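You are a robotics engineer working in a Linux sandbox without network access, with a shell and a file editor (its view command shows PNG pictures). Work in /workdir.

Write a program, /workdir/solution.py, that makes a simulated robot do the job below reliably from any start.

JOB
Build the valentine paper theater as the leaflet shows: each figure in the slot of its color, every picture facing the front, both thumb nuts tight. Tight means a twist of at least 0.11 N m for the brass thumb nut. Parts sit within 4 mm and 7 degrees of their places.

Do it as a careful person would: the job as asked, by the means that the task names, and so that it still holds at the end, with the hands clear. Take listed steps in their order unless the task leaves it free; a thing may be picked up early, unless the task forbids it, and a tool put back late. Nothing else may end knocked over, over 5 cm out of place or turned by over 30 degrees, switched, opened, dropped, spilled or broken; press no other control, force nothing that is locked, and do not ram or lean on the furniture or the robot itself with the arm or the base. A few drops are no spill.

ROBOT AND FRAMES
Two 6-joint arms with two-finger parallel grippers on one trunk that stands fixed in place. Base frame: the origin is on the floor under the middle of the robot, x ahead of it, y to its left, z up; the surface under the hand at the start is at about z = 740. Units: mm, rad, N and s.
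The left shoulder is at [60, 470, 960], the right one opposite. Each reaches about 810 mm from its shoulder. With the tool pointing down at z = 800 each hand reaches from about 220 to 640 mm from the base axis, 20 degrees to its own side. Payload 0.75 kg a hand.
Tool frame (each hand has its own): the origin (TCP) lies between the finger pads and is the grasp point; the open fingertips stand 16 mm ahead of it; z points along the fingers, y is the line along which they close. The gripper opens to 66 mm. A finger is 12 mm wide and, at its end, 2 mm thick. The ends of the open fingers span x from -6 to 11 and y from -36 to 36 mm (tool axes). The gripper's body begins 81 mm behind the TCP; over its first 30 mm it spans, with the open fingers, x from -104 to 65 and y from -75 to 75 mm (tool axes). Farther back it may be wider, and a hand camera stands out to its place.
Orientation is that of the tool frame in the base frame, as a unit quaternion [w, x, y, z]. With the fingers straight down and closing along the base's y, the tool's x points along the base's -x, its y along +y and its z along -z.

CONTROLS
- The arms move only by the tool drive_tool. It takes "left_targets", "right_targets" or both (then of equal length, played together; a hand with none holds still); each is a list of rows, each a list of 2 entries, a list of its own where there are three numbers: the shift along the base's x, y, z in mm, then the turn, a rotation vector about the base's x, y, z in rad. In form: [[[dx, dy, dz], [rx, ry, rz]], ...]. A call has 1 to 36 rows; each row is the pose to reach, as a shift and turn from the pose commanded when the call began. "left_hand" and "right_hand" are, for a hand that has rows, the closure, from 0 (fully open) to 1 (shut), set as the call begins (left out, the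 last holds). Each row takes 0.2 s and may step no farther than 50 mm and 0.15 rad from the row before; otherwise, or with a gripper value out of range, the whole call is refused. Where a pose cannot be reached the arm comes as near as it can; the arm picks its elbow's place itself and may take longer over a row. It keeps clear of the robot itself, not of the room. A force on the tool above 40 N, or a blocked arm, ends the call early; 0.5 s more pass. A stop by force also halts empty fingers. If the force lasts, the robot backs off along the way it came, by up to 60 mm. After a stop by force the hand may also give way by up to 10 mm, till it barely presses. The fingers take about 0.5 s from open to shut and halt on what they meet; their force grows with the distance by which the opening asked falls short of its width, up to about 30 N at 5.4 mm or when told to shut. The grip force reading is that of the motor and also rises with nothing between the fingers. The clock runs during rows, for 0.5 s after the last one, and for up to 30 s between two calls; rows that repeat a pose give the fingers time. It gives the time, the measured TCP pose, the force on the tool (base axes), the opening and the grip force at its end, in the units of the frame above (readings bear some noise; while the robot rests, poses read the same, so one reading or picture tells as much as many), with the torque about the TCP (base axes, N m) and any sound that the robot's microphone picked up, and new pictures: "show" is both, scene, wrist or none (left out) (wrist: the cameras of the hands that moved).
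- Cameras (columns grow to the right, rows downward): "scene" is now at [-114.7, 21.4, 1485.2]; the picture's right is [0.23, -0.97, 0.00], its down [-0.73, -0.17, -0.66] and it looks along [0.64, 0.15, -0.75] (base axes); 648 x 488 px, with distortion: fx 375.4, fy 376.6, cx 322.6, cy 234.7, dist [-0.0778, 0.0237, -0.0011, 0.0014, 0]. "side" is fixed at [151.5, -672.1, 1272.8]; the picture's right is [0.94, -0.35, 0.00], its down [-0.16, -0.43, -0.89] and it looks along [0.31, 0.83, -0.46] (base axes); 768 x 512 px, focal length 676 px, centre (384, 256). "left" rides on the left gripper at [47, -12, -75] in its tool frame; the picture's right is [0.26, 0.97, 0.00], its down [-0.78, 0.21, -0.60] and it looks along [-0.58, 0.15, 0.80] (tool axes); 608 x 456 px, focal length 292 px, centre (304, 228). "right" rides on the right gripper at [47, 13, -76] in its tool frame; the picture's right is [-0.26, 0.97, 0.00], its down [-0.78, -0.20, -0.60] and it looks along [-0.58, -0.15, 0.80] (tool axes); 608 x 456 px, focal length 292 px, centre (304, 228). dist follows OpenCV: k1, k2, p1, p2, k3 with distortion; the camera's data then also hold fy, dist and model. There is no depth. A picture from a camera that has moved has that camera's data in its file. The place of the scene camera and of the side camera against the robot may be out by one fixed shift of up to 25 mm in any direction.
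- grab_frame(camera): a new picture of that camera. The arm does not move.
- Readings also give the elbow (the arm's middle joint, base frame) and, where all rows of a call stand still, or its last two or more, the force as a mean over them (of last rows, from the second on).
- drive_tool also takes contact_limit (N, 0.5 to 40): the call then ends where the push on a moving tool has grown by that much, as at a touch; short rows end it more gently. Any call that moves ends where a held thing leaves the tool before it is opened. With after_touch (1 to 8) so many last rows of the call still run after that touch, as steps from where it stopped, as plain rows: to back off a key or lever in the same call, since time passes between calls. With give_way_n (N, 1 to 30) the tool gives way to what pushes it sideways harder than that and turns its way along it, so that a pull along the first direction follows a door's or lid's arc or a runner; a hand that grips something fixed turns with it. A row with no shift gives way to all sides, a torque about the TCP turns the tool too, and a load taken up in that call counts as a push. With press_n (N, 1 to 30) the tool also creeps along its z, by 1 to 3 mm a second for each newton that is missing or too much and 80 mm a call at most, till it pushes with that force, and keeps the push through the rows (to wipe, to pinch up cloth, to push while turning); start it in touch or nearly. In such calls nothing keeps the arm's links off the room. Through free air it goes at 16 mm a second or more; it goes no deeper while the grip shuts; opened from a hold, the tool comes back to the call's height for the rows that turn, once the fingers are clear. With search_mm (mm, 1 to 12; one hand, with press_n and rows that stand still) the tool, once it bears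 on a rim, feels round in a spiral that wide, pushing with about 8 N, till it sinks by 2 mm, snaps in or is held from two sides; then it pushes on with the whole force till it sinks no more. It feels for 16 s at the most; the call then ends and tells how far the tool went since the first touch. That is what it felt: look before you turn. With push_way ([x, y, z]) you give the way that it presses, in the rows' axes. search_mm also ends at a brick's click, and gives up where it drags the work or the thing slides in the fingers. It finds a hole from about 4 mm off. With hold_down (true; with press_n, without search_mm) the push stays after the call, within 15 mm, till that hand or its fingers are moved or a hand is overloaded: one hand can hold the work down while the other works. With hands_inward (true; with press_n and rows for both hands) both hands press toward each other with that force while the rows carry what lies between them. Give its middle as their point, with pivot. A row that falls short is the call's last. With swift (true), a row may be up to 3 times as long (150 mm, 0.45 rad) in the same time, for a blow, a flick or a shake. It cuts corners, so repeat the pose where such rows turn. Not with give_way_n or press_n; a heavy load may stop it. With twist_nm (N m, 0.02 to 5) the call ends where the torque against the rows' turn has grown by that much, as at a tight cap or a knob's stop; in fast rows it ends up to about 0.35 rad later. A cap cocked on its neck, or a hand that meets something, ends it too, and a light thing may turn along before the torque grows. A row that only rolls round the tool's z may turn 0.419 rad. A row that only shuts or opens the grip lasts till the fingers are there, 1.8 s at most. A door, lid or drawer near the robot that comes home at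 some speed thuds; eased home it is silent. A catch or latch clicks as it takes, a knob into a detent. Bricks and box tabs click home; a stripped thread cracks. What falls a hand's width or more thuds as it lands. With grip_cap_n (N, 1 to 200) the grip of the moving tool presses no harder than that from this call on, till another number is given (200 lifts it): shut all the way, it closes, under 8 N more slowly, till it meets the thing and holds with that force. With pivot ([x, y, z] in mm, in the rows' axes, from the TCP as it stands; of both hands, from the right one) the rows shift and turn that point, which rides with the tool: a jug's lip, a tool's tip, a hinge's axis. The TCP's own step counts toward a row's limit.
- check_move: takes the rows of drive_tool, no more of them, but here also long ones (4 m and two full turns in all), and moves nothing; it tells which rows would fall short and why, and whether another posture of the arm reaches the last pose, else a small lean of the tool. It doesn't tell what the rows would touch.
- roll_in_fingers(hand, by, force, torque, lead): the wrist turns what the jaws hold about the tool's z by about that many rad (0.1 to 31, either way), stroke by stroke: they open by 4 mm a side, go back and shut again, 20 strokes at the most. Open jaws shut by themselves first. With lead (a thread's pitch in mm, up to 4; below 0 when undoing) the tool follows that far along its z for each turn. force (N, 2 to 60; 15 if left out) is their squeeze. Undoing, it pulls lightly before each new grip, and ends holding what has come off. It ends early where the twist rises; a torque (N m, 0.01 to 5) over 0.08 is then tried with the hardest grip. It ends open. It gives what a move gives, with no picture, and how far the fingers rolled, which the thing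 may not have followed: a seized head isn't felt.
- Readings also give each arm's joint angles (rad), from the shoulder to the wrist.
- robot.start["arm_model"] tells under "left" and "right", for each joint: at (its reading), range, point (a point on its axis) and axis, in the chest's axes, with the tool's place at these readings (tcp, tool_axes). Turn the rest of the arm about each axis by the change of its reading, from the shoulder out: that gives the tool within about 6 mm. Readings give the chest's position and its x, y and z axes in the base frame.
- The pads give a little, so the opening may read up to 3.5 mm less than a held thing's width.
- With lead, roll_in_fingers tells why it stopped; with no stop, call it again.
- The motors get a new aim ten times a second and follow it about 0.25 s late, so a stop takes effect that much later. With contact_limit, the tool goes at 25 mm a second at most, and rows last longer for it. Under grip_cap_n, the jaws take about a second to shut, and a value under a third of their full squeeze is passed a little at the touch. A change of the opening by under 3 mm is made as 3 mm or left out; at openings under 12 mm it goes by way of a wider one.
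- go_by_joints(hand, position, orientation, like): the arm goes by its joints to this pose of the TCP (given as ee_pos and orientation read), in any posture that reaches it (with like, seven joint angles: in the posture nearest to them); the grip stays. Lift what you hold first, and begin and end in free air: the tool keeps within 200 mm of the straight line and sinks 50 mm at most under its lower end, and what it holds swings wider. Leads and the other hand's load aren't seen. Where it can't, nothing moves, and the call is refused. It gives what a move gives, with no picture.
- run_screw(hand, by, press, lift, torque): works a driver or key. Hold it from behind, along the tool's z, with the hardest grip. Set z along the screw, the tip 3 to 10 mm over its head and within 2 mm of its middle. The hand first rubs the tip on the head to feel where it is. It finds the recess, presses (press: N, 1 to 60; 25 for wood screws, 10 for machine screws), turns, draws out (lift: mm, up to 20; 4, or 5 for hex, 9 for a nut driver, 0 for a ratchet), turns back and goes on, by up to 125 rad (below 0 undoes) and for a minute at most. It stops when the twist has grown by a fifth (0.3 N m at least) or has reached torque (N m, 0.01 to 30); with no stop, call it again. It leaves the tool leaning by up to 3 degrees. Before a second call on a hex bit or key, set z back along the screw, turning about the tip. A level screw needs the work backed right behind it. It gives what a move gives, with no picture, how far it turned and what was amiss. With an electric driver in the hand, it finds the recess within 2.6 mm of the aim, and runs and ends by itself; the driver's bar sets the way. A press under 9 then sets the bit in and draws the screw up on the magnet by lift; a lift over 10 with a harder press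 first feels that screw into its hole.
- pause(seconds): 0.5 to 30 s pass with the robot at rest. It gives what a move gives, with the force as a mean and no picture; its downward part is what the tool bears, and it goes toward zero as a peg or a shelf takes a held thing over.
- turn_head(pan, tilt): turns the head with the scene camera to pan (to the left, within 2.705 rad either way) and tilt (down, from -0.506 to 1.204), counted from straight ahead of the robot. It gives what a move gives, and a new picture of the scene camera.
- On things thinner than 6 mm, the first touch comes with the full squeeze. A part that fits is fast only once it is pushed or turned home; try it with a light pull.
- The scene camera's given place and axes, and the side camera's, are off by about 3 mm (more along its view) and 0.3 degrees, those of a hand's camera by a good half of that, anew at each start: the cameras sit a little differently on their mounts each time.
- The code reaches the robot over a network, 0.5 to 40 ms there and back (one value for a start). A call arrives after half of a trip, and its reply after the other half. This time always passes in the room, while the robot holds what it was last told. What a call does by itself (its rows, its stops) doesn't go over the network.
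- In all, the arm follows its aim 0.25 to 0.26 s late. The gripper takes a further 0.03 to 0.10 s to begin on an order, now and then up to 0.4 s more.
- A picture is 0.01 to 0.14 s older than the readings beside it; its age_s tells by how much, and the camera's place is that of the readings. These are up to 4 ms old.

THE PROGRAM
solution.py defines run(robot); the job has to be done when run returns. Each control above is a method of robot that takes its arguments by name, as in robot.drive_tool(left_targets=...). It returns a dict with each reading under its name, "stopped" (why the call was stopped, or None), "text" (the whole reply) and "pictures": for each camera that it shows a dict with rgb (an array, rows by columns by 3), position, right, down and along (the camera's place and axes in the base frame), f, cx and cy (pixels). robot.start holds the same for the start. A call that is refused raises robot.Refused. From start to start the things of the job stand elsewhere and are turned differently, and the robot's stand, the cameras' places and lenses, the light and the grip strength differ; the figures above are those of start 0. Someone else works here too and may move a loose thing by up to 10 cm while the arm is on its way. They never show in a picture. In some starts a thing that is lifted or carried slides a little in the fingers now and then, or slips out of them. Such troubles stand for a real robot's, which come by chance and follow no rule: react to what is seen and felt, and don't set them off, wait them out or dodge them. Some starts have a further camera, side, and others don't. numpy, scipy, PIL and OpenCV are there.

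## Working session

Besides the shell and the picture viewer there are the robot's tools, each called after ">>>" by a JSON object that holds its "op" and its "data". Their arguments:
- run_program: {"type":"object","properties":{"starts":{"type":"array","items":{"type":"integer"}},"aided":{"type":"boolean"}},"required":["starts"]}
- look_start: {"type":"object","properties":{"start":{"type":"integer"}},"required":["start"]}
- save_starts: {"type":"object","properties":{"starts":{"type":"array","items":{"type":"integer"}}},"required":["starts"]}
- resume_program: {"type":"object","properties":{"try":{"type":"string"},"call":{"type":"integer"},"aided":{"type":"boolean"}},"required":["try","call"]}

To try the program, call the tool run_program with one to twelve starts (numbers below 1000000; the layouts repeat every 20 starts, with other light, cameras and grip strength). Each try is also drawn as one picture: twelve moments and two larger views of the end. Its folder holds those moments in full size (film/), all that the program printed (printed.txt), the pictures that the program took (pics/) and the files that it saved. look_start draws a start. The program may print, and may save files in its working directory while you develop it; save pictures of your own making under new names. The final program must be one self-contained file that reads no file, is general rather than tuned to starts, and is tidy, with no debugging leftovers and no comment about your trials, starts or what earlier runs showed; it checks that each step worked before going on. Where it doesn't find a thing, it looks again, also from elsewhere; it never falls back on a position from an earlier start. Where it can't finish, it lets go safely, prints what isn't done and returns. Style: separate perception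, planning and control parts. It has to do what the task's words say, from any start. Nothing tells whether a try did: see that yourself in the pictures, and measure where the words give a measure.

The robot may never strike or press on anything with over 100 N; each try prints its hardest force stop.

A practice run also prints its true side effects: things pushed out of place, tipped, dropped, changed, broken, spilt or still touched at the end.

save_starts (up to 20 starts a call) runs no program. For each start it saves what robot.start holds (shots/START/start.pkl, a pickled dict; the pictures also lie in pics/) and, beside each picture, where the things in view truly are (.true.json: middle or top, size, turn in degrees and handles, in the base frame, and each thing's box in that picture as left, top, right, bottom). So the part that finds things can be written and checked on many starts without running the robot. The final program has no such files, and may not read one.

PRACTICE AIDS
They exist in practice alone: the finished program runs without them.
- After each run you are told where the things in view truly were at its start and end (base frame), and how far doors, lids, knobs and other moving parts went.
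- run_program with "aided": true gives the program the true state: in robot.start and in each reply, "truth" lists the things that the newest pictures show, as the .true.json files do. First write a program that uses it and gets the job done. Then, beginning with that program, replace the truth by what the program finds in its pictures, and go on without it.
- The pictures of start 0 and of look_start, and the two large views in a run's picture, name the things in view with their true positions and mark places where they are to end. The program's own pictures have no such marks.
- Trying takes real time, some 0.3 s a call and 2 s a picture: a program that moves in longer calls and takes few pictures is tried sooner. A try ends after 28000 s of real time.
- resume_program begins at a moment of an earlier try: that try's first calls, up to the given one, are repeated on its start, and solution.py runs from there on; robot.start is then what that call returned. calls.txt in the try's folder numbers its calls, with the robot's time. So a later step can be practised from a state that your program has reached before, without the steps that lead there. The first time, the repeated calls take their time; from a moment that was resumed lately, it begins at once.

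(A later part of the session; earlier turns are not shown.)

```bash
cd /workdir && cat src/i_jobs.py
```

```text
# ============================================================================
# Planning: the leaflet's steps, the grips for them, and where the stage stands
# ============================================================================

PAD = np.array([3.0, 0.0, 8.0])
APPROACH, HOVER = 40.0, 12.0

Grip = namedtuple("Grip", "arm tool cost sweep lying", defaults=[0.0, False])
Solid = namedtuple("Solid", "shape pose")


def grip_at(point, rotation):
    """The tool pose that has the middle of its pads at this point."""
    return pose(point, rotation) @ pose(-PAD)


def grip_over(point, rotation, floor):
    """The same, drawn back along the fingers until their tips end at this height."""
    tool = grip_at(point, rotation)
    lowest = apply(tool, [(-3, 0, 16.7), (8.6, 0, 16.7)])[:, 2].min()
    return tool @ pose(EZ * (floor - lowest) / rotation[2, 2])


def askew(tool, degrees):
    """The pose turned about its pads, out of the plane of what they hold."""
    return tool @ pose(PAD, turn(EX * degrees * DEG)) @ pose(-PAD)


def from_side(side, degrees):
    """Closing along x, leaning in from the arm's side."""
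    return leaning(-side * np.pi / 2, degrees * DEG, -side * np.pi / 2)


def from_front(degrees):
    """Closing along y, leaning away from the robot."""
    return leaning(0, degrees * DEG, 0)


def card_grips(arm, spots, flipped):
    """By its faces, at one of these spots: how far toward the arm, how high, and what that costs."""
    return [Grip(arm, grip_at((0, arm.side * offset, height), from_side(arm.side, tilt) @ turn(EZ * np.pi * flip)),
                 ((tilt - 30) / 25) ** 2 + cost + 0.2 * (flip != flipped))
            for tilt in (22, 30, 38, 42, 46, 54, 62, 70) for offset, height, cost in spots for flip in (0, 1)]


def wall_grips(arm):
    return [Grip(arm, inverse(wall_pose(arm.side, 0, 0, 0)) @ grip_at((-offset, 0, 108), from_front(tilt)),
                 ((tilt - 25) / 25) ** 2 + (offset / 40) ** 2) for tilt in range(15, 66, 10) for offset in (0, 20, 36)]


def roof_grips(arm):
    """By the ends of its block."""
    return [Grip(arm, grip_over((0, 0, 15), from_front(tilt), ROOF_PLATE + 1.5), ((tilt - 20) / 25) ** 2)
            for tilt in range(10, 61, 10)]


def nut_grips(arm):
    """A leaning hand turns the nut by sweeping round it, so far to either side."""
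    return [Grip(arm, grip_over((0, 0, 8), leaning(bearing, tilt * DEG, bearing), 2.5),
                 (tilt / 22) ** 2 + (tilt / 32) ** 6 + 25 / sweep, sweep * DEG)
            for bearing in -arm.side * np.arange(18, 80, 18) * DEG for tilt in range(0, 49, 8)
            for sweep in ((72, 54, 36) if tilt else (144,))]


def lying_grip(arm, lean, back=False, rolled=False):
    """By the edges of the bush where it has fallen, the fingertips on the ground and leaning toward its foot."""
    rotation = from_front(90 - lean) @ turn(EZ * np.pi * rolled)
    tip = np.linspace((-1.5, 0, 16.7), (8.6, 0, 16.7), 11) @ rotation.T
    deepest = tip[:, 0].max()
    tool = pose((CARD - deepest, 0, BUSH_MIDDLE - tip[tip[:, 0] > deepest - 1.5, 2].mean()), rotation)
    return Grip(arm, turned(tool, EZ * np.pi * back, (0, 0, 0)), (lean / 45) ** 2, lying=True)


def bush_grips(arm):
    """In front of the red flat there is no room for a hand across the card, so it is taken by its edges."""
    return [Grip(arm, pose((0, 0, 18.5), from_front(tilt)) @ pose((-3, 0, -11)), ((tilt - 50) / 15) ** 2)
            for tilt in (45, 50, 55, 60)] + [lying_grip(arm, lean) for lean in (28, 34)]


def stage_grips(arm, name, standing):
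    """The stage is pulled by the front edge of a wall, or before that by the rim beside the wall's slot."""
    side = SIDES[name]
    if name + " wall" in standing:
        front = -43 if "red flat" in standing else -40
        return [Grip(arm, grip_at((front, side * WALL_APART, height), from_front(tilt)),
                     ((tilt - 50) / 25) ** 2 + height / 200)
                for tilt in (40, 50, 60) for height in (25, 45)]
    return [Grip(arm, grip_over((x, side * 80.1, -2), from_front(tilt), -6), ((tilt - 20) / 25) ** 2 + (x / 40) ** 2)
            for tilt in (10, 20, 30, 40, 48) for x in (2, -14)]


class Job:
    """One part, its seat on the stage, and the grips that can take it there.

    depth: how far it goes down from where it enters. widths: the fingers' opening round it, on it and when they let go.
    play: how far, in mm and degrees, it may sit off. turns: in how many turns about the vertical it looks the same.
    drop: how far over its seat it may be let go. thread: the part of the depth that it has to be screwed down.
    """

    def __init__(self, stage, part, seat, depth, grips, widths, play, facing=EX, host=None, turns=1, drop=0, thread=0):
        self.part, self.seat, self.depth, self.grips, self.play, self.facing = part, seat, depth, grips, play, facing
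        self.turns, self.drop, self.thread = turns, drop, thread
        self.open, self.shut, self.loose = widths
        self.base, self.seat_on_base = (host.part, inverse(host.seat) @ seat) if host else (stage, seat)
        self.stand, self.may_lie = part.pose, any(grip.lying for grip in grips)
        self.fits, self.picks = {}, {}

    def lies(self):
        return self.may_lie and self.part.pose[2, 2] < 0.9

    def seat_pose(self):
        return self.base.pose @ self.seat_on_base

    def doubt(self):
        """How far off the part may have come to rest. The grooves hide a flat's ends, and hold them."""
        return Doubt(self.part, (2, 0, 12) if self.drop else (2, 2, 4), 3)

    def sits(self):
        shift, angle = apart(self.seat_pose(), self.part.pose)
        return shift < 3 and angle < 5 * DEG

    def tools(self, grip):
        """The poses of the hand at the seat, on the stage."""
        angles = sorted({-grip.sweep, 0.0, grip.sweep}, key=abs)
        return [self.seat @ pose(rotation=turn(EZ * angle)) @ grip.tool for angle in angles]


def leaflet(world):
    """The jobs in the leaflet's order."""
    arms, jobs = world.arms, {}
    card_play = (0.2, 0.2, 0.1), (0.3, 1.5, 0.5)

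    def add(name, *details, **more):
        jobs[name] = Job(world.stage, world.parts[name], *details, **more)

    def beside(stand):
        return arms["left" if stand[1] > 0 else "right"]

    for name, (slot, _) in FIGURE_SLOTS.items():
        top = world.parts[name].shape.boxes[0, 1, 2]
        grips = card_grips(beside(CUT_OUTS[name][0]), [(0, top - 13, 0), (0, top - 5, 0.4)], False)
        add(name, pose((*slot, -TAB)), TAB, grips, (20, 1.8, 14), card_play)
    for name, side in SIDES.items():
        add(name + " wall", wall_pose(side, WALL_MIDDLE, WALL_APART, 0), WALL_TAB, wall_grips(arms[name]), (30, 11, 26),
            ((0.2, 0.2, 0.1), (0.15, 0.1, 0.2)), facing=EY)
    for name, (stand, groove, *_) in FLATS.items():
        spots = [(offset, FLAT_HEIGHT - 6, (offset / 60) ** 2) for offset in (0, 20, 40, 55)]
        grips = card_grips(beside(stand), spots, True)
        add(name, pose((WALL_MIDDLE + groove, 0, 0)), WALL_HEIGHT, grips, (22, 1.8, 12), ((0.3, 0.4, 0.3), 0.15),
            facing=unit((1, np.sign(stand[1]), 0)), drop=30)
    add("roof", pose((WALL_MIDDLE, 0, WALL_HEIGHT)), STUD_HEIGHT, roof_grips(arms["left"]) + roof_grips(arms["right"]),
        (64, 43, 58), ((1, 1, 0.2), (0.1, 0.2, 0.7)), facing=unit((0, 1, 1)), turns=2)
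    for name, side in SIDES.items():
        add(name + " nut", pose((WALL_MIDDLE, side * STUD_APART, WALL_HEIGHT + ROOF_PLATE)), STUD_HEIGHT - ROOF_PLATE,
            nut_grips(arms[name]), (42, 23, 38), ((0.2, 0.2, 0.5), 0), turns=20, thread=6)
    add("bush", pose((*BUSH_SLOT, -TAB)), TAB, bush_grips(arms["right"]), (66, 56.4, 64), card_play, facing=EY)
    add("heart", jobs["roof"].seat @ pose(EZ * (ROOF_HEIGHT - TAB)), TAB, card_grips(arms["left"], [(9, 46, 0)], True),
        (20, 1.8, 14), card_play, host=jobs["roof"])
    return list(jobs.values())


def cheapest(options, terms):
    """The least cost and its option; `terms` yields the parts of an option's cost, the quickest to work out first."""
    best = (np.inf, None)
    for option in options:
        total = 0.0
        for term in terms(option):
            total += term
            if total >= best[0]:
                break
        else:
            best = (total, option)
    return best


def pinch_cost(clear):
    return max(0.0, 6 / (clear + 3) - 0.4) if clear > 0 else np.inf


def stretch_cost(spare):
    return max(0.0, 1 - spare / 30) if spare > 0 else np.inf


def approach_poses(tool):
    """The poses of a hand that takes a part: at it, on the way in, and lifted."""
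    return tool, tool @ pose(-EZ * APPROACH / 2), tool @ pose(-EZ * APPROACH), shifted(tool, EZ * 25)


def spots(places):
    """Poses on the mat as points: x, y and the turn as an arc in mm."""
    return np.array([(*place[:2, 3], 100 * heading(place)) for place in places])


class Planner:
    DRAG_COST = 1.2
    ROOF_REST = pose((BATTEN[0] - 50, 0, BOARD_TOP))
    RIM = np.array([point for point in skin([(z, -58, 58, -86, 86) for z in (-10, 0)], 5)
                    if (abs(point[:2]) == (58, 86)).any()])

    def __init__(self, world):
        self.world, self.jobs = world, leaflet(world)
        places = [pose((x, y, STAGE_TOP), turn(EZ * yaw * DEG))
                  for yaw in range(-50, 51, 10) for y in range(-65, 66, 13) for x in range(-17, 44, 12)]
        self.places = [place for place in places if self.stands_free(place, [world.board])]
        self.roof = next(job for job in self.jobs if job.part.name == "roof")
        self.table, self.theaters, self.stands = {}, {}, Solid(Shape(), world.board.pose)
        self.stands.shape.boxes = world.board.shape.boxes[1:]
        self.drags = np.array([self.drag_costs(place) for place in self.places]) * (1 - np.eye(len(self.places)))

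    def drag_costs(self, stage):
        """The cost of pulling the stage from this pose to each of the places. Turning it strains the grip most."""
        away = spots(self.places) - spots([stage])
        return self.DRAG_COST + np.linalg.norm(away[:, :2], axis=1) / 300 + np.abs(away[:, 2]) / 90

    def forget(self):
        """Drop what was worked out for loose parts where they lay."""
        for job in self.jobs:
            if job.turns > 1 or job.may_lie:
                job.picks.clear()
                self.table.pop(job, None)

    def built(self, job, stage):
        """What stands on the stage before this job, as one solid."""
        if job not in self.theaters:
            self.theaters[job] = shape = Shape()
            earlier = self.jobs[:self.jobs.index(job)] if job else self.jobs
            corners = [apply(one.seat, box) for one in earlier for box in one.part.shape.boxes]
            shape.boxes = np.sort(corners + [np.zeros((2, 3))], axis=1)
        return [Solid(self.theaters[job], stage), Solid(self.world.stage.shape, stage)]

    def waiting(self, job):
        """What stands round the stage while this job's part is in the hand."""
        later = self.jobs[self.jobs.index(job) + 1:] if job else []
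        return [self.world.table, self.world.board] + [one.part for one in later if one.part not in self.world.unplaced]

    def fit(self, job, grip):
        """The cost of the hand's closeness to the theater, and how far over its seat the part has to be let go."""
        if id(grip) not in job.fits:
            stage = pose(STAGE_HOME)
            tools, theater = [stage @ tool for tool in job.tools(grip)], self.built(job, stage)
            clear = {drop: clearance(grip.arm, [shifted(tool, EZ * drop) for tool in tools], job.loose, theater)
                     for drop in range(0, job.drop + 1, 5)}
            job.fits[id(grip)] = min((pinch_cost(clear[drop]) + drop / 20, drop) for drop in clear)
        return job.fits[id(grip)]

    def access_cost(self, job, grip, tool):
        """The cost of taking or leaving a part with the hand at this pose, whatever the stage's place."""
        poses = approach_poses(tool)
        cost = stretch_cost(min(spare_reach(grip.arm, one) for one in poses))
        if np.isfinite(cost):
            cost += pinch_cost(clearance(grip.arm, poses[:3], job.open, self.waiting(job), BOARD_TOP + 12))
        if np.isfinite(cost) and grip.lying:
            cost += pinch_cost(clearance(grip.arm, poses[:2], job.open, [self.stands]))
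        return cost

    def theater_cost(self, job, grip, tool, stage):
        """What the theater at this pose adds to that."""
        return pinch_cost(clearance(grip.arm, approach_poses(tool), job.open, self.built(job, stage)) - 3)

    def pick(self, job, grip, stage):
        """The cost of taking the part with this grip: which of its like turns is taken, and how askew."""
        def terms(option):
            like, skew = option
            yield (skew / 9) ** 2
            tool = job.part.pose @ pose(rotation=turn(EZ * like)) @ askew(grip.tool, skew)
            if (id(grip), option) not in job.picks:
                rolls = abs(grip.arm.joints_to_reach(tool)[[3, 5]]).sum()
                job.picks[id(grip), option] = self.access_cost(job, grip, tool) + (job.turns > 1) * rolls / 20
            yield job.picks[id(grip), option]
            yield self.theater_cost(job, grip, tool, stage)

        if job.part.parent is not None:
            return 0.0, (0.0, 0)
        if grip.lying != job.lies():
            return np.inf, None
        likes = 2 * np.pi * np.arange(job.turns) / job.turns
        skews = sorted(range(-16, 17, 2), key=abs) if job.drop else [0]
        options = [(like, skew) for like in likes for skew in skews]
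        if job.turns > 1:
            options.sort(key=lambda option: job.picks.get((id(grip), option), 0))
        return cheapest(options, terms)

    def choose(self, job, stage, margin=0.0):
        """The least cost of a job with the stage at this pose, and the grip for it."""
        def terms(grip):
            yield grip.cost
            tools = [stage @ tool for tool in job.tools(grip)]
            yield np.inf if min(wrist_spare(grip.arm, tool) for tool in tools) < margin else 0
            cost, drop = self.fit(job, grip)
            yield cost
            if grip.sweep and abs(grip.arm.joints_to_reach(tools[0])[5]) + grip.sweep > JOINT_HIGH[5] - 0.2:
                yield np.inf
            yield stretch_cost(min(spare_reach(grip.arm, shifted(tool, EZ * height))
                                   for tool in tools for height in (drop, job.depth + HOVER)) - margin)
            yield self.pick(job, grip, stage)[0]
            tools = [shifted(tool, EZ * drop) for tool in tools]
            yield pinch_cost(clearance(grip.arm, tools, job.loose, self.waiting(job)) - margin / 2)

        return cheapest(sorted(job.grips, key=lambda grip: grip.cost), terms)

    def stands_free(self, stage, others, margin=5.5):
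        return room(apply(stage, self.RIM), others, margin + 1) > margin

    def loose(self, job):
        """The parts that lie on the mat until this job is done."""
        return [one.part for one in self.jobs[self.jobs.index(job):]
                if one.turns > 1 and one.part.parent is None and one.part not in self.world.unplaced]

    def outlook(self, job, roof=None):
        """For this job and each later one, the least cost of all from there on with the stage at each of the places."""
        ahead, result = np.zeros(len(self.places)), [np.zeros(len(self.places))]
        for one in self.jobs[self.jobs.index(job):][::-1]:
            if one not in self.table:
                standing = [later.part for later in self.jobs[self.jobs.index(one):] if later.turns == 1]
                self.table[one] = np.array([self.choose(one, place, 4)[0] if self.stands_free(place, standing)
                                            else np.inf for place in self.places])
            others = [roof if roof and part.shape is roof.shape else part for part in self.loose(one)]
            free = np.array([self.stands_free(place, others) for place in self.places])
            own = np.where(free, np.minimum(self.table[one], 30), 60)
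            ahead = own + (ahead + self.drags).min(1)
            result.insert(0, ahead)
        return result

    def cost_of_staying(self, job, outlook):
        """The least cost of all from this job on, if it is done with the stage where it is."""
        so_far, least, drags = 0.0, np.inf, self.drag_costs(self.world.stage.pose)
        for one, later in zip(self.jobs[self.jobs.index(job):], outlook[1:]):
            so_far += self.choose(one, self.world.stage.pose)[0]
            least = min(least, so_far + (later + drags).min())
            if so_far > least:
                break
        return min(least, so_far)

    def round_stage(self, job):
        """What stands round the stage before this job."""
        return self.waiting(job)[1:] + ([job.part] if job and job.part.parent is None else [])

    def ways(self, job, goals):
        """For each goal to which the stage can slide before this job: the poses at which its way there bends."""
        around = self.round_stage(job)
        nodes = [self.world.stage.pose] + goals + [place for place in self.places if self.stands_free(place, around)]
        points, lengths = spots(nodes), np.zeros((len(nodes),) * 2)
        for a, b in cKDTree(points).query_pairs(23):
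            clear = room(apply(between(nodes[a], nodes[b], 0.5), self.RIM), around, 12) + 4 * (a == 0)
            lengths[a, b] = (clear > 2) * (np.linalg.norm(points[a] - points[b]) + 0.1) * (1 + 12 / max(clear, 2))
        before = dijkstra(lengths, directed=False, indices=0, return_predecessors=True)[1]
        for node in range(1, len(goals) + 1):
            way = [node]
            while way[0] > 0:
                way.insert(0, before[way[0]])
            if way[0] == 0:
                yield self.straightened([nodes[k] for k in way], around)

    def straightened(self, way, around):
        if len(way) < 3:
            return way

        def is_wide(start, end):
            return all(self.stands_free(stage, around, min(11, 3 + min(distance(stage, start), distance(stage, end)) / 6))
                       for stage in along([start, end])[2:])

        end = next((k for k in range(len(way) - 1, 1, -1) if is_wide(way[0], way[k])), 1)
        return way[:1] + self.straightened(way[end:], around)

    def pull(self, job, way):
        """The least cost of pulling the stage along a way before this job, and the grip for it."""
        path = along(way)

        def terms(grip):
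            yield grip.cost
            yield stretch_cost(min(spare_reach(grip.arm, stage @ grip.tool) for stage in path))
            yield pinch_cost(room(hand_points(grip.arm, grip.tool, 22), self.built(job, pose())[:1], 3) + 5)
            yield pinch_cost(clearance(grip.arm, [stage @ grip.tool for stage in path], 22, self.round_stage(job)) - 2)

        standing = [one.part.name for one in (self.jobs[:self.jobs.index(job)] if job else self.jobs)]
        return cheapest([grip for arm in self.world.arms.values() for name in SIDES
                         for grip in stage_grips(arm, name, standing)], terms)

    def first_pull(self, job, goals):
        """A grip, and as much of the way to the first goal within reach as that grip can go."""
        for way in self.ways(job, goals):
            for end in range(len(way) - 1, 0, -1):
                for place in along(way[end - 1:end + 1], 18)[:0:-1]:
                    cost, grip = self.pull(job, way[:end] + [place])
                    if cost < 4:
                        return grip, way[1:end] + [place]
        return None

    def better_place(self, job):
        """The pull that should come before this job, if any."""
        if self.choose(job, self.world.stage.pose)[0] < 1 and not self.table:
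            return None
        outlook = self.outlook(job)
        staying, moving = self.cost_of_staying(job, outlook), outlook[0] + self.drag_costs(self.world.stage.pose)
        goals = [self.places[k] for k in np.argsort(moving)[:20] if moving[k] < staying and np.isfinite(self.table[job][k])]
        return self.first_pull(job, goals) if goals else None

    def roof_is_in_the_way(self, job):
        roof = self.world.parts["roof"]
        if roof not in self.loose(job) or not self.table or np.linalg.norm((roof.pose - self.ROOF_REST)[:2, 3]) < 5:
            return False
        once_moved = self.outlook(job, Solid(roof.shape, self.ROOF_REST))[0].min()
        return once_moved + self.DRAG_COST < self.outlook(job)[0].min()


class Rescue:
    """Plans the moves by which the fallen bush comes to lie picture up, and so that it can be taken to its slot."""

    def __init__(self, planner, job):
        self.planner, self.job, self.stage = planner, job, planner.world.stage.pose
        self.arms, self.back = list(planner.world.arms.values()), job.part.pose[2, 0] > 0
        around = [planner.stands, planner.world.stage] + planner.waiting(job)[2:]
        free = [spot for spot in product(range(-125, 0, 20), range(-300, 301, 20), [BOARD_TOP])
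                if room(np.array([spot]), around, 50) > 40]
        free.sort(key=lambda spot: np.linalg.norm(spot - job.part.pose[:3, 3]))
        self.frames = [pose(spot, turn(EZ * yaw * DEG)) for spot in free[::2][:14] for yaw in range(0, 360, 30)]

    def cost(self, grip, place):
        tool = place @ grip.tool
        cost = self.planner.access_cost(self.job, grip, tool)
        return cost + self.planner.theater_cost(self.job, grip, tool, self.stage) if np.isfinite(cost) else cost

    def best_move(self, grips, places, outcome=lambda place: 0.0):
        """The cheapest grip for the bush as it lies together with a pose to let go of it at, or None."""
        taking = sorted(((grip.cost + self.cost(grip, self.job.part.pose), k) for k, grip in enumerate(grips)))
        options = [(cost, grips[k], place) for cost, k in taking[:6] if cost < 3 for place in places]

        def terms(option):
            cost, grip, place = option
            yield cost + np.linalg.norm((place - self.job.part.pose)[:3, 3] * (1, 1, 10)) / 500
            yield self.cost(grip, place)
            yield outcome(place)

        best = cheapest(options, terms)[1]
        return best and best[1:]

    def next_move(self):
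        """To stand it up leaning, so that it falls on its back, or else to lay it where a leaning hand can take it."""
        if self.back:
            leaning_grips = [lying_grip(arm, lean, True) for arm in self.arms for lean in (28, 36)]
            toppling = [frame @ pose((BUSH_MIDDLE, 0, height), turn(-EY * 13 * DEG) @ turn(EZ * np.pi))
                        for frame in self.frames for height in (3, 10, 17)]
            move = self.best_move(leaning_grips, toppling)
            if move:
                return move
        else:
            leaning_grips = [grip for grip in self.job.grips if grip.lying]
            if min(self.cost(grip, self.job.part.pose) for grip in leaning_grips) < 2:
                return None
        grips = [lying_grip(arm, lean, self.back, rolled)
                 for arm in self.arms for lean in (0, -15, 15, -30, 30) for rolled in (False, True)]
        return self.best_move(grips, [frame @ lying(self.back) for frame in self.frames],
                              lambda place: 2 * min(self.cost(grip, place) for grip in leaning_grips))
```

```bash
cd /workdir && cat src/l_run.py && cat src/g_world.py
```

```text
# ============================================================================
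# The job from start to end
# ============================================================================

class Crew:
    TRIES = 7

    def __init__(self, robot):
        self.robot, self.world = robot, World(robot.start)
        self.hands = {arm: Hand(robot, self.world, name) for name, arm in self.world.arms.items()}
        self.planner, self.handling, self.done = Planner(self.world), None, []

    def head_view(self):
        return View(self.robot.grab_frame(camera="scene")["pictures"]["scene"], self.world.head)

    def look_from_head(self, *doubts):
        return self.world.see(self.head_view(), *doubts)

    def park(self):
        upper, lower = sorted(self.hands.values(), key=lambda hand: -hand.aim[2, 3])
        with suppress(NoWay):
            upper.park()
        lower.park()
        upper.park()

    def find_board(self):
        """Seek the board in the first picture, and then with the head turned other ways."""
        picture = self.robot.start["pictures"]["scene"]
        for pan, tilt in ((0, 0.9), (0.3, 0.8), (-0.3, 0.8), (0, 0.7), (None, None)):
            merit = agreement(self.world.find_board(picture))
            say('board', merit, six(self.world.trunk.pose))  # dev
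            if merit > 0.4:
                return
            if pan is not None:
                picture = self.robot.turn_head(pan=pan, tilt=tilt)["pictures"]["scene"]
        raise Trouble("the board is not to be seen")

    def survey(self):
        """Find the board, and learn from a few looks at it how each arm truly stands."""
        self.find_board()
        for arm, hand in self.hands.items():
            self.world.calibrate_camera(arm, View(self.robot.start["pictures"][arm.name], arm.camera))
            hand.synchronise()
        for arm, hand in self.hands.items():
            self.hands[self.world.other(arm)].park()
            for tool in (pose((-110, arm.side * 170, 1000), from_front(20)),
                         pose((-60, arm.side * 150, 960), from_front(30)),
                         pose((-50, arm.side * 110, 950), from_side(arm.side, 40))):
                hand.travel(within_reach(arm, tool))
                seen = hand.look()
                say('calibrate', agreement(seen), arm.state[3:9] * 1e3)  # dev
        self.look_round()

    def views(self):
        """Views of the whole board: from the head with both hands out of the way, then from each free hand."""
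        self.park()
        yield self.head_view()
        for arm, hand in self.hands.items():
            if not self.world.held_by(arm):
                hand.order_opening(66)
                for x, y in ((-170, 110), (-120, 260)):
                    hand.travel(within_reach(arm, pose((x, arm.side * y, 1010), from_front(-5))))
                    yield hand.picture()
                hand.park()

    def loose_parts(self):
        return [job.part for job in self.planner.jobs if job.turns > 1 and job.part.parent is None]

    def look_round(self):
        """Find the stage and the parts that lie loose anew."""
        world, loose = self.world, self.loose_parts()
        world.unplaced.update(loose)
        for view in self.views():
            stage_found = world.find_stage(view)
            for part in loose:
                if part in world.unplaced:
                    world.find_loose(view, part)
            if stage_found and not world.unplaced.intersection(loose):
                break
        nuts = [part for part in loose if part.name.endswith("nut")]
        found = sorted((nut.pose for nut in nuts if nut not in world.unplaced), key=lambda place: -place[1, 3])
        if len(found) == 2:
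            for nut, place in zip(nuts, found):
                nut.put(None, place, (2, 2, 0), 0)
        self.planner.forget()

    def glance(self):
        """Check from the head that nothing loose has been moved."""
        seen = self.look_from_head()
        things = [thing for thing in [self.world.stage] + self.loose_parts() if thing in seen]
        say('glance', *[np.round(seen[thing], 2) for thing in things])  # dev
        if any(seen[thing][0] > 8 and seen[thing][1] < 0.25 for thing in things):
            self.look_round()

    def regroup(self):
        """After a step that did not work: draw the hands back and find things anew."""
        for arm, hand in self.hands.items():
            part = self.world.held_by(arm)
            if part and self.handling.holds():
                continue
            if part:
                self.handling.note_loss()
            if arm.pose[2, 3] < 940:
                hand.open_to(min(66, arm.opening + 8))
                hand.back_off()
        self.world.trunk.loosen((4, 4, 0), (0, 0, 0.4), pose())
        self.look_round()

    def park_roof(self):
        job, stage = self.planner.roof, self.world.stage.pose
        grip = cheapest(job.grips, lambda one: (one.cost, self.planner.pick(job, one, stage)[0],
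                                                stretch_cost(spare_reach(one.arm, Planner.ROOF_REST @ one.tool))))[1]
        if grip is None:
            raise Trouble("no hand can move the roof out of the way")
        self.handling = Handling(self, job, grip)
        self.handling.take(*self.planner.pick(job, grip, stage)[1])
        self.handling.put_down(Planner.ROOF_REST)
        self.planner.forget()

    def look_for_fallen(self, job):
        """Look down, from close by, on where the bush is thought to be. Tells whether it was found."""
        part, target = job.part, apply(job.part.pose, EZ * BUSH_MIDDLE)
        hand = self.hands[self.world.arms["left" if target[1] > 0 else "right"]]
        other = self.world.other(hand.arm)
        self.hands[other].park()
        busy = arm_points(other, other.pose, 66)
        hand.watch(np.r_[target[:2], BOARD_TOP + 15], EZ, busy, busy)
        self.world.lose(part)
        self.world.find_fallen(hand.picture(), part, job.stand)
        return part not in self.world.unplaced

    def seek_fallen(self, job):
        """Seek the bush where it was let go, and then all over the board."""
        if self.look_for_fallen(job):
            return
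        for view in self.views():
            self.world.find_fallen(view, job.part, job.stand)
            if job.part not in self.world.unplaced and self.look_for_fallen(job):
                return
        raise Trouble("the %s is not to be seen" % job.part.name)

    def rescue(self, job):
        """Find the bush if it has fallen, and lay it so that it can be taken to its slot."""
        for _ in range(6):
            if job.part in self.world.unplaced:
                self.seek_fallen(job)
                self.planner.forget()
            move = job.lies() and Rescue(self.planner, job).next_move()
            say('RESCUE', six(job.part.pose), 'up', job.part.pose[2, :3], move and (move[0].arm.name, six(move[0].tool), six(move[1]), move[1][2, :3]))  # dev
            if not move:
                return
            self.handling = Handling(self, job, move[0])
            self.handling.take()
            self.handling.put_down(move[1])
            self.world.lose(job.part)

    def make_way(self, job):
        for _ in range(8):
            pull = self.planner.better_place(job)
            if self.planner.roof_is_in_the_way(job):
                say('PARK ROOF')  # dev
                self.park_roof()
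            elif pull:
                say('PULL', pull[0].arm.name, six(pull[0].tool), *[six(p)[[0, 1, 5]] for p in pull[1]])  # dev
                Pulling(self, pull[0]).run(pull[1])
            else:
                break

    def take_up(self, job):
        """Get the stage to where this job can be done, and the part into a hand."""
        if self.handling and self.handling.part.parent is self.handling.arm:
            self.handling.put_down(self.handling.origin)
        self.glance()
        if job.may_lie:
            self.rescue(job)
        if job.part in self.world.unplaced:
            raise Trouble("the %s is not to be seen" % job.part.name)
        self.make_way(job)
        grip = self.planner.choose(job, self.world.stage.pose)[1]
        if grip is None:
            raise Trouble("no hand can bring the %s to its place" % job.part.name)
        say('JOB', job.part.name, grip.arm.name, self.planner.choose(job, self.world.stage.pose)[0], 'tilt', np.arccos(-grip.tool[2, 2]) / DEG, 'sweep', grip.sweep / DEG, 'drop', self.planner.fit(job, grip)[1], 'skew', self.planner.pick(job, grip, self.world.stage.pose)[1][1])  # dev
        self.handling = Handling(self, job, grip)
        if not (job.thread and job.part.parent is job.base):
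            self.handling.take(*self.planner.pick(job, grip, self.world.stage.pose)[1])

    def inspect(self, job):
        """Look with each hand at a part on the stage. One that does not show there counts as lost."""
        part, looks = job.part, []
        target = apply(part.pose, (0, 0, part.shape.boxes[:, 1, 2].max() - 5))
        for arm, hand in self.hands.items():
            other = self.world.other(arm)
            busy = arm_points(other, other.pose, 66)
            hand.watch(target, EX, busy, busy)
            looks.append(hand.look(Doubt(self.world.stage, (4, 4, 0), (0, 0, 3)), job.doubt()))
            hand.park()
        say('inspect', six(inverse(job.seat_pose()) @ part.pose), *[np.round(s[part], 2) for s in looks])  # dev
        if not shows(part, looks, 0.2):
            self.world.lose(part)
            raise Trouble("the %s is not on the stage" % part.name)

    def do(self, job):
        if job.part.parent is job.base:
            self.inspect(job)
            if job.sits() and not job.thread:
                return self.done.append(job)
        if not (isinstance(job.part.parent, Arm) and any(grip is self.handling.grip for grip in job.grips)):
            self.take_up(job)
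        handling = self.handling
        if job.part.parent is handling.arm:
            handling.bring()
            handling.insert()
        if job.thread:
            Screwing(handling).run()
        handling.let_go()
        self.done.append(job)

    def put_stage_back(self, home):
        for tolerance in (10, 30, 30):
            pull = distance(self.world.stage.pose, home) > tolerance and self.planner.first_pull(None, [home])
            if pull:
                Pulling(self, pull[0]).run(pull[1])

    def persist(self, action, *details):
        """Try an action, and after each trouble regroup and try it again."""
        for attempt in range(self.TRIES):
            try:
                if attempt:
                    self.regroup()
                return action(*details)
            except (Trouble, self.robot.Refused) as trouble:
                print("Trouble:", trouble)
                say('TROUBLE', trouble)  # dev
        raise Trouble("gave up")

    def finish(self):
        """Leave the hands empty and clear."""
        if self.handling and self.handling.part.parent is self.handling.arm:
            self.handling.put_down(self.handling.origin)
        self.park()


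def run(robot):
    crew = Crew(robot)
    try:
        crew.persist(crew.survey)
        home = crew.world.stage.pose
        for job in crew.planner.jobs:
            crew.persist(crew.do, job)
        crew.persist(crew.put_stage_back, home)
    except Trouble as trouble:
        print("Trouble:", trouble)
    try:
        crew.persist(crew.finish)
    except Trouble:
        print("The hands could not be drawn clear.")
    missing = [job.part.name for job in crew.planner.jobs if job not in crew.done]
    print("Not done: " + ", ".join(missing) if missing else "The theater is built.")
# ============================================================================
# Perception: the things on the board, and finding them
# ============================================================================

def from_above(view, image, level, x_range, y_range, cell):
    """An image of the view as it lies on a level plane: rows along x, columns along y."""
    x, y = np.meshgrid(np.arange(*x_range, cell), np.arange(*y_range, cell), indexing="ij")
    points = apply(inverse(view.pose), np.dstack([x, y, np.full(x.shape, level)]))
    pixels = np.where(points[..., 2:] > 10, view.pixels(points), -10).astype(np.float32)
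    return cv2.remap(image, pixels[..., 0], pixels[..., 1], cv2.INTER_LINEAR)


def best_places(evidence, footprint, headings, cell, rim, gap):
    """Score a footprint at every cell and heading: evidence inside it counts for it, evidence round it against it."""
    half = int(np.linalg.norm(footprint, axis=1).max() / cell + rim / cell + 2)
    padded = np.pad(evidence.astype(np.float32), half)
    scores = []
    for angle in headings:
        inside = np.zeros((2 * half + 1,) * 2, np.uint8)
        corners = footprint @ turn(EZ * angle)[:2, :2].T / cell + half
        cv2.fillPoly(inside, [np.rint(corners[:, ::-1] * 16).astype(np.int32)], 1, shift=4)
        outside = cv2.distanceTransform(1 - inside, cv2.DIST_L2, 3) * cell
        around = (outside > gap) & (outside < rim)
        kernel = 0.5 * (inside / inside.sum() - around / around.sum())
        scores.append(cv2.matchTemplate(padded, kernel.astype(np.float32), cv2.TM_CCORR))
    return np.max(scores, 0), np.asarray(headings)[np.argmax(scores, 0)]


def strangeness(view, drawing):
    """Where the mat or the table should show: 1 where something else does, -1 where they do. Elsewhere 0."""
    rgb = cv2.GaussianBlur(view.rgb.astype(np.float32), (0, 0), 0.8) + 8
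    tint, bright = rgb / rgb.sum(2, keepdims=True), rgb.sum(2)
    drawn = drawing.colours[drawing.face]
    drawn /= drawn.sum(2, keepdims=True)
    strange, known = np.ones(bright.shape, np.float32), np.zeros(bright.shape, bool)
    for ground in (MAT, TABLE, WOOD):
        there = (np.abs(drawn - np.divide(ground, sum(ground))).sum(2) < 0.004) & ~view.robot
        if there.sum() > 200:
            unlike = np.maximum(np.linalg.norm(tint - np.median(tint[there], 0), axis=2) / 0.038,
                                (bright / np.percentile(bright[there], 75) - 1) / 0.25)
            near = cv2.dilate(there.astype(np.uint8), np.ones((5, 5), np.uint8)) > 0
            strange[near] = np.minimum(strange, 2 * unlike - 2)[near]
            known |= there
    known = cv2.erode(known.astype(np.uint8), np.ones((3, 3), np.uint8)) > 0
    return np.maximum(strange, -1) * known


Doubt = namedtuple("Doubt", "body shift degrees frame", defaults=[None])


class World:
    def __init__(self, start):
        belief = self.belief = Belief()
        self.trunk = Body(belief, "trunk", None, pose())
        self.head = Body(belief, "head camera", None, pose(), self.trunk)
        self.arms = {name: Arm(belief, self.trunk, name, start) for name in SIDES}
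        self.table = Body(belief, "table", table_shape(), pose())
        self.board = Body(belief, "board", board_shape(), pose())
        self.stage = Body(belief, "stage", stage_shape(), pose(STAGE_HOME), None, (2, 2, 0), (0, 0, 1))
        parts = [Body(belief, name, cut_out_shape(*look), pose((*stand, 752)), None, (0.2, 0.2, 0.1), (0.5, 1.5, 0.5))
                 for name, (stand, _, *look) in CUT_OUTS.items()]
        parts += [Body(belief, name, flat_shape(*look), pose((*stand, 751)), None, (0.2, 0.2, 0.1), (0.1, 1.5, 0.1))
                  for name, (stand, _, *look) in FLATS.items()]
        parts += [Body(belief, name + " wall", wall_shape(), wall_pose(side, *WALL_STAND, 763), None,
                       (0.2, 0.2, 0.1), (1, 0.1, 0.2)) for name, side in SIDES.items()]
        parts += [Body(belief, "roof", roof_shape(), pose())]
        parts += [Body(belief, name + " nut", nut_shape(), pose()) for name in SIDES]
        self.fingers = [Body(belief, "finger", finger_shape(side), pose()) for side in (1, -1)]
        self.parts, self.arm_gap = {part.name: part for part in parts}, 38.0
        self.unplaced = {self.parts[name] for name in ("roof", "left nut", "right nut")}

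    def drawn(self):
        placed = [part for part in self.parts.values() if part not in self.unplaced]
        return [self.table, self.board, self.stage] + placed

    def held_by(self, arm):
        return next((part for part in self.parts.values() if part.parent is arm), None)

    def other(self, arm):
        return next(one for one in self.arms.values() if one is not arm)

    def see(self, view, *doubts):
        """Take in a picture. A doubted body that does not show where it is believed to be is sought farther off."""
        belief, drawn = self.belief, self.drawn()
        groups = [[body for body in drawn if body.rides_on(doubt.body)] for doubt in doubts]
        seen = belief.fit(view, [body for body in drawn[1:] if not any(body in group for group in groups)], drawn)
        for doubt, group in zip(doubts, groups):
            before = belief.snapshot()
            near = belief.fit(view, group, drawn)
            if agreement(near) < 0.7:
                after = belief.snapshot()
                belief.restore(before)
                doubt.body.loosen(*doubt[1:])
                far = belief.fit(view, group, drawn)
                if agreement(far) > agreement(near) + 0.12:
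                    say('   WIDE', doubt.body.name, agreement(near), agreement(far), six(inverse(after[1][belief.members.index(doubt.body)]) @ doubt.body.state))  # dev
                    near = far
                else:
                    belief.restore(after)
            seen.update(near)
        keep(view, drawn)  # dev
        return seen

    def lose(self, part):
        part.put(None, part.pose, 0, 0)
        self.unplaced.add(part)

    def slide_stage(self, place, about):
        """The stage was pulled to about this place by a hand at that point. The board may have gone along a little."""
        self.trunk.loosen((0.7, 0.7, 0), (0, 0, 0.07), pose())
        self.stage.put(None, pose((*place[:2, 3], STAGE_TOP), turn(EZ * heading(place))), 0, 0)
        self.stage.loosen((1.5, 1.5, 0), (0, 0, 2.5), pose(about))

    def find_stage(self, view):
        """Seek the stage, with what stands on it, near its last place and then all round that."""
        stage, group = self.stage, [body for body in self.drawn() if body.rides_on(self.stage)]
        seen = self.see(view, Doubt(stage, (30, 30, 0), (0, 0, 15)))
        last, best = stage.pose, (agreement({body: seen[body] for body in group}), self.belief.snapshot())
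        before = best[1]
        for shift in circle((0, 0), 130, 8):
            if best[0] > 0.5:
                break
            self.belief.restore(before)
            stage.put(None, shifted(last, (*shift, 0)), (25, 25, 0), (0, 0, 15))
            merit = agreement(self.belief.fit(view, group, self.drawn()))
            if merit > best[0] + 0.05:
                best = merit, self.belief.snapshot()
        self.belief.restore(best[1])
        say('   stage', best[0], six(stage.pose))  # dev
        return best[0] > 0.4

    def likely_places(self, view, footprint, height, headings, count=3):
        """The places on and round the board at which something of this outline and height shows, the best first."""
        cell, x_range, y_range = 2.0, (-240, 180), (-420, 420)
        strange = strangeness(view, Drawing(view, self.drawn()))
        evidence = from_above(view, strange, BOARD_TOP + height, x_range, y_range, cell)
        score, angle = best_places(evidence, footprint, headings, cell, 12, 5)
        for _ in range(count):
            row, column = np.unravel_index(np.argmax(score), score.shape)
            spot = x_range[0] + row * cell, y_range[0] + column * cell
            ground = BOARD_TOP if (np.abs(spot) < np.divide(BOARD_SIZE, 2)).all() else TABLE_TOP
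            yield score[row, column], pose((*spot, ground), turn(EZ * angle[row, column]))
            cv2.circle(score, (int(column), int(row)), 12, -9.0, -1)

    def try_guesses(self, view, part, guesses):
        """Fit a lost part from each guess (a score, a pose and how far that may be off), and keep the best good fit."""
        before, best = self.belief.snapshot(), (1.0, None)
        for score, place, *spreads in guesses:
            self.belief.restore(before)
            part.put(None, place, 0, 0)
            part.loosen(*spreads)
            merit = score + agreement(self.belief.fit(view, [part], self.drawn() + [part]))
            say('   candidate', part.name, score, merit, six(part.pose))  # dev
            if merit > best[0]:
                best = merit, self.belief.snapshot()
        self.belief.restore(best[1] or before)
        if best[1]:
            self.unplaced.remove(part)

    def find_loose(self, view, part):
        """Seek the roof or a nut in a picture."""
        if part.name == "roof":
            places = self.likely_places(view, rectangle((0, 0), ROOF_SIZE), 15, np.arange(0, 180, 4) * DEG)
            guesses = [(score, shifted(place, EZ * (BOARD_TOP + 7 - place[2, 3])), (3, 3, 2), (4, 6, 2))
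                       for score, place in places]
        else:
            places = self.likely_places(view, circle((0, 0), NUT_WIDTH), 8, [0.0])
            guesses = [(score, place, (3, 3, 0), 0) for score, place in places]
        self.try_guesses(view, part, guesses)

    def find_fallen(self, view, part, stand):
        """Seek the bush in a picture: lying on either face, or back in its stand."""
        footprint = np.array(CUT_OUTS[part.name][2])[:, ::-1] - (BUSH_MIDDLE, 0)
        places = list(self.likely_places(view, footprint, 4, np.arange(0, 180, 10) * DEG))
        guesses = [(score, turned(place, EZ * angle) @ lying(back), (3, 3, 3), (9, 9, 7), place)
                   for score, place in places if score > 0.25 for angle in (0, np.pi) for back in (False, True)]
        self.try_guesses(view, part, guesses + [(0.55, stand, 0.5, 2)])
        keep(view, self.drawn())  # dev

    def calibrate_camera(self, arm, view):
        """Fit a hand camera's mount to the outlines of its fingers."""
        for finger, side in zip(self.fingers, (1, -1)):
            finger.put(arm, pose((0, side * arm.opening / 2, 0)), 0, 0)
        view.robot = np.zeros_like(view.robot)
        return self.belief.fit(view, self.fingers, self.fingers)

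    def find_board(self, picture):
        """Place the robot against the board, which the head camera finds by its blue mat."""
        self.trunk.put(None, pose(), 0, 0)
        self.head.put(self.trunk, given_pose(picture), 13, 0.3)
        view = View(picture, self.head)
        red, _, blue = np.moveaxis(cv2.blur(view.rgb, (3, 3)).astype(np.float32), 2, 0)
        evidence = np.clip(((blue - red) / (blue + red + 20) + 0.05) * 10, -1, 1) * ~view.robot
        cell, x_range, y_range = 5, (100, 950), (-700, 700)
        score, angle = best_places(from_above(view, evidence, BOARD_TOP, x_range, y_range, cell),
                                   rectangle((0, 0), BOARD_SIZE), np.arange(-24, 25, 3) * DEG, cell, 30, 0)
        row, column = np.unravel_index(np.argmax(score), score.shape)
        board = pose((x_range[0] + row * cell, y_range[0] + column * cell, 0), turn(EZ * angle[row, column]))
        self.trunk.put(None, inverse(board), 0, 0)
        self.trunk.loosen((20, 20, 2), (0, 0, 2), pose())
        return self.belief.fit(view, self.drawn()[1:], self.drawn())


def lying(back):
    """The bush as it lies round the origin with its foot toward -x, and its back or its picture up."""
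    return pose((-BUSH_MIDDLE, 0, CARD / 2), turn(EY * np.pi / 2) @ turn(EZ * np.pi * back))


def wall_pose(side, x, apart, height):
    return pose((x, side * apart, height), turn(EZ * (side < 0) * np.pi))
```

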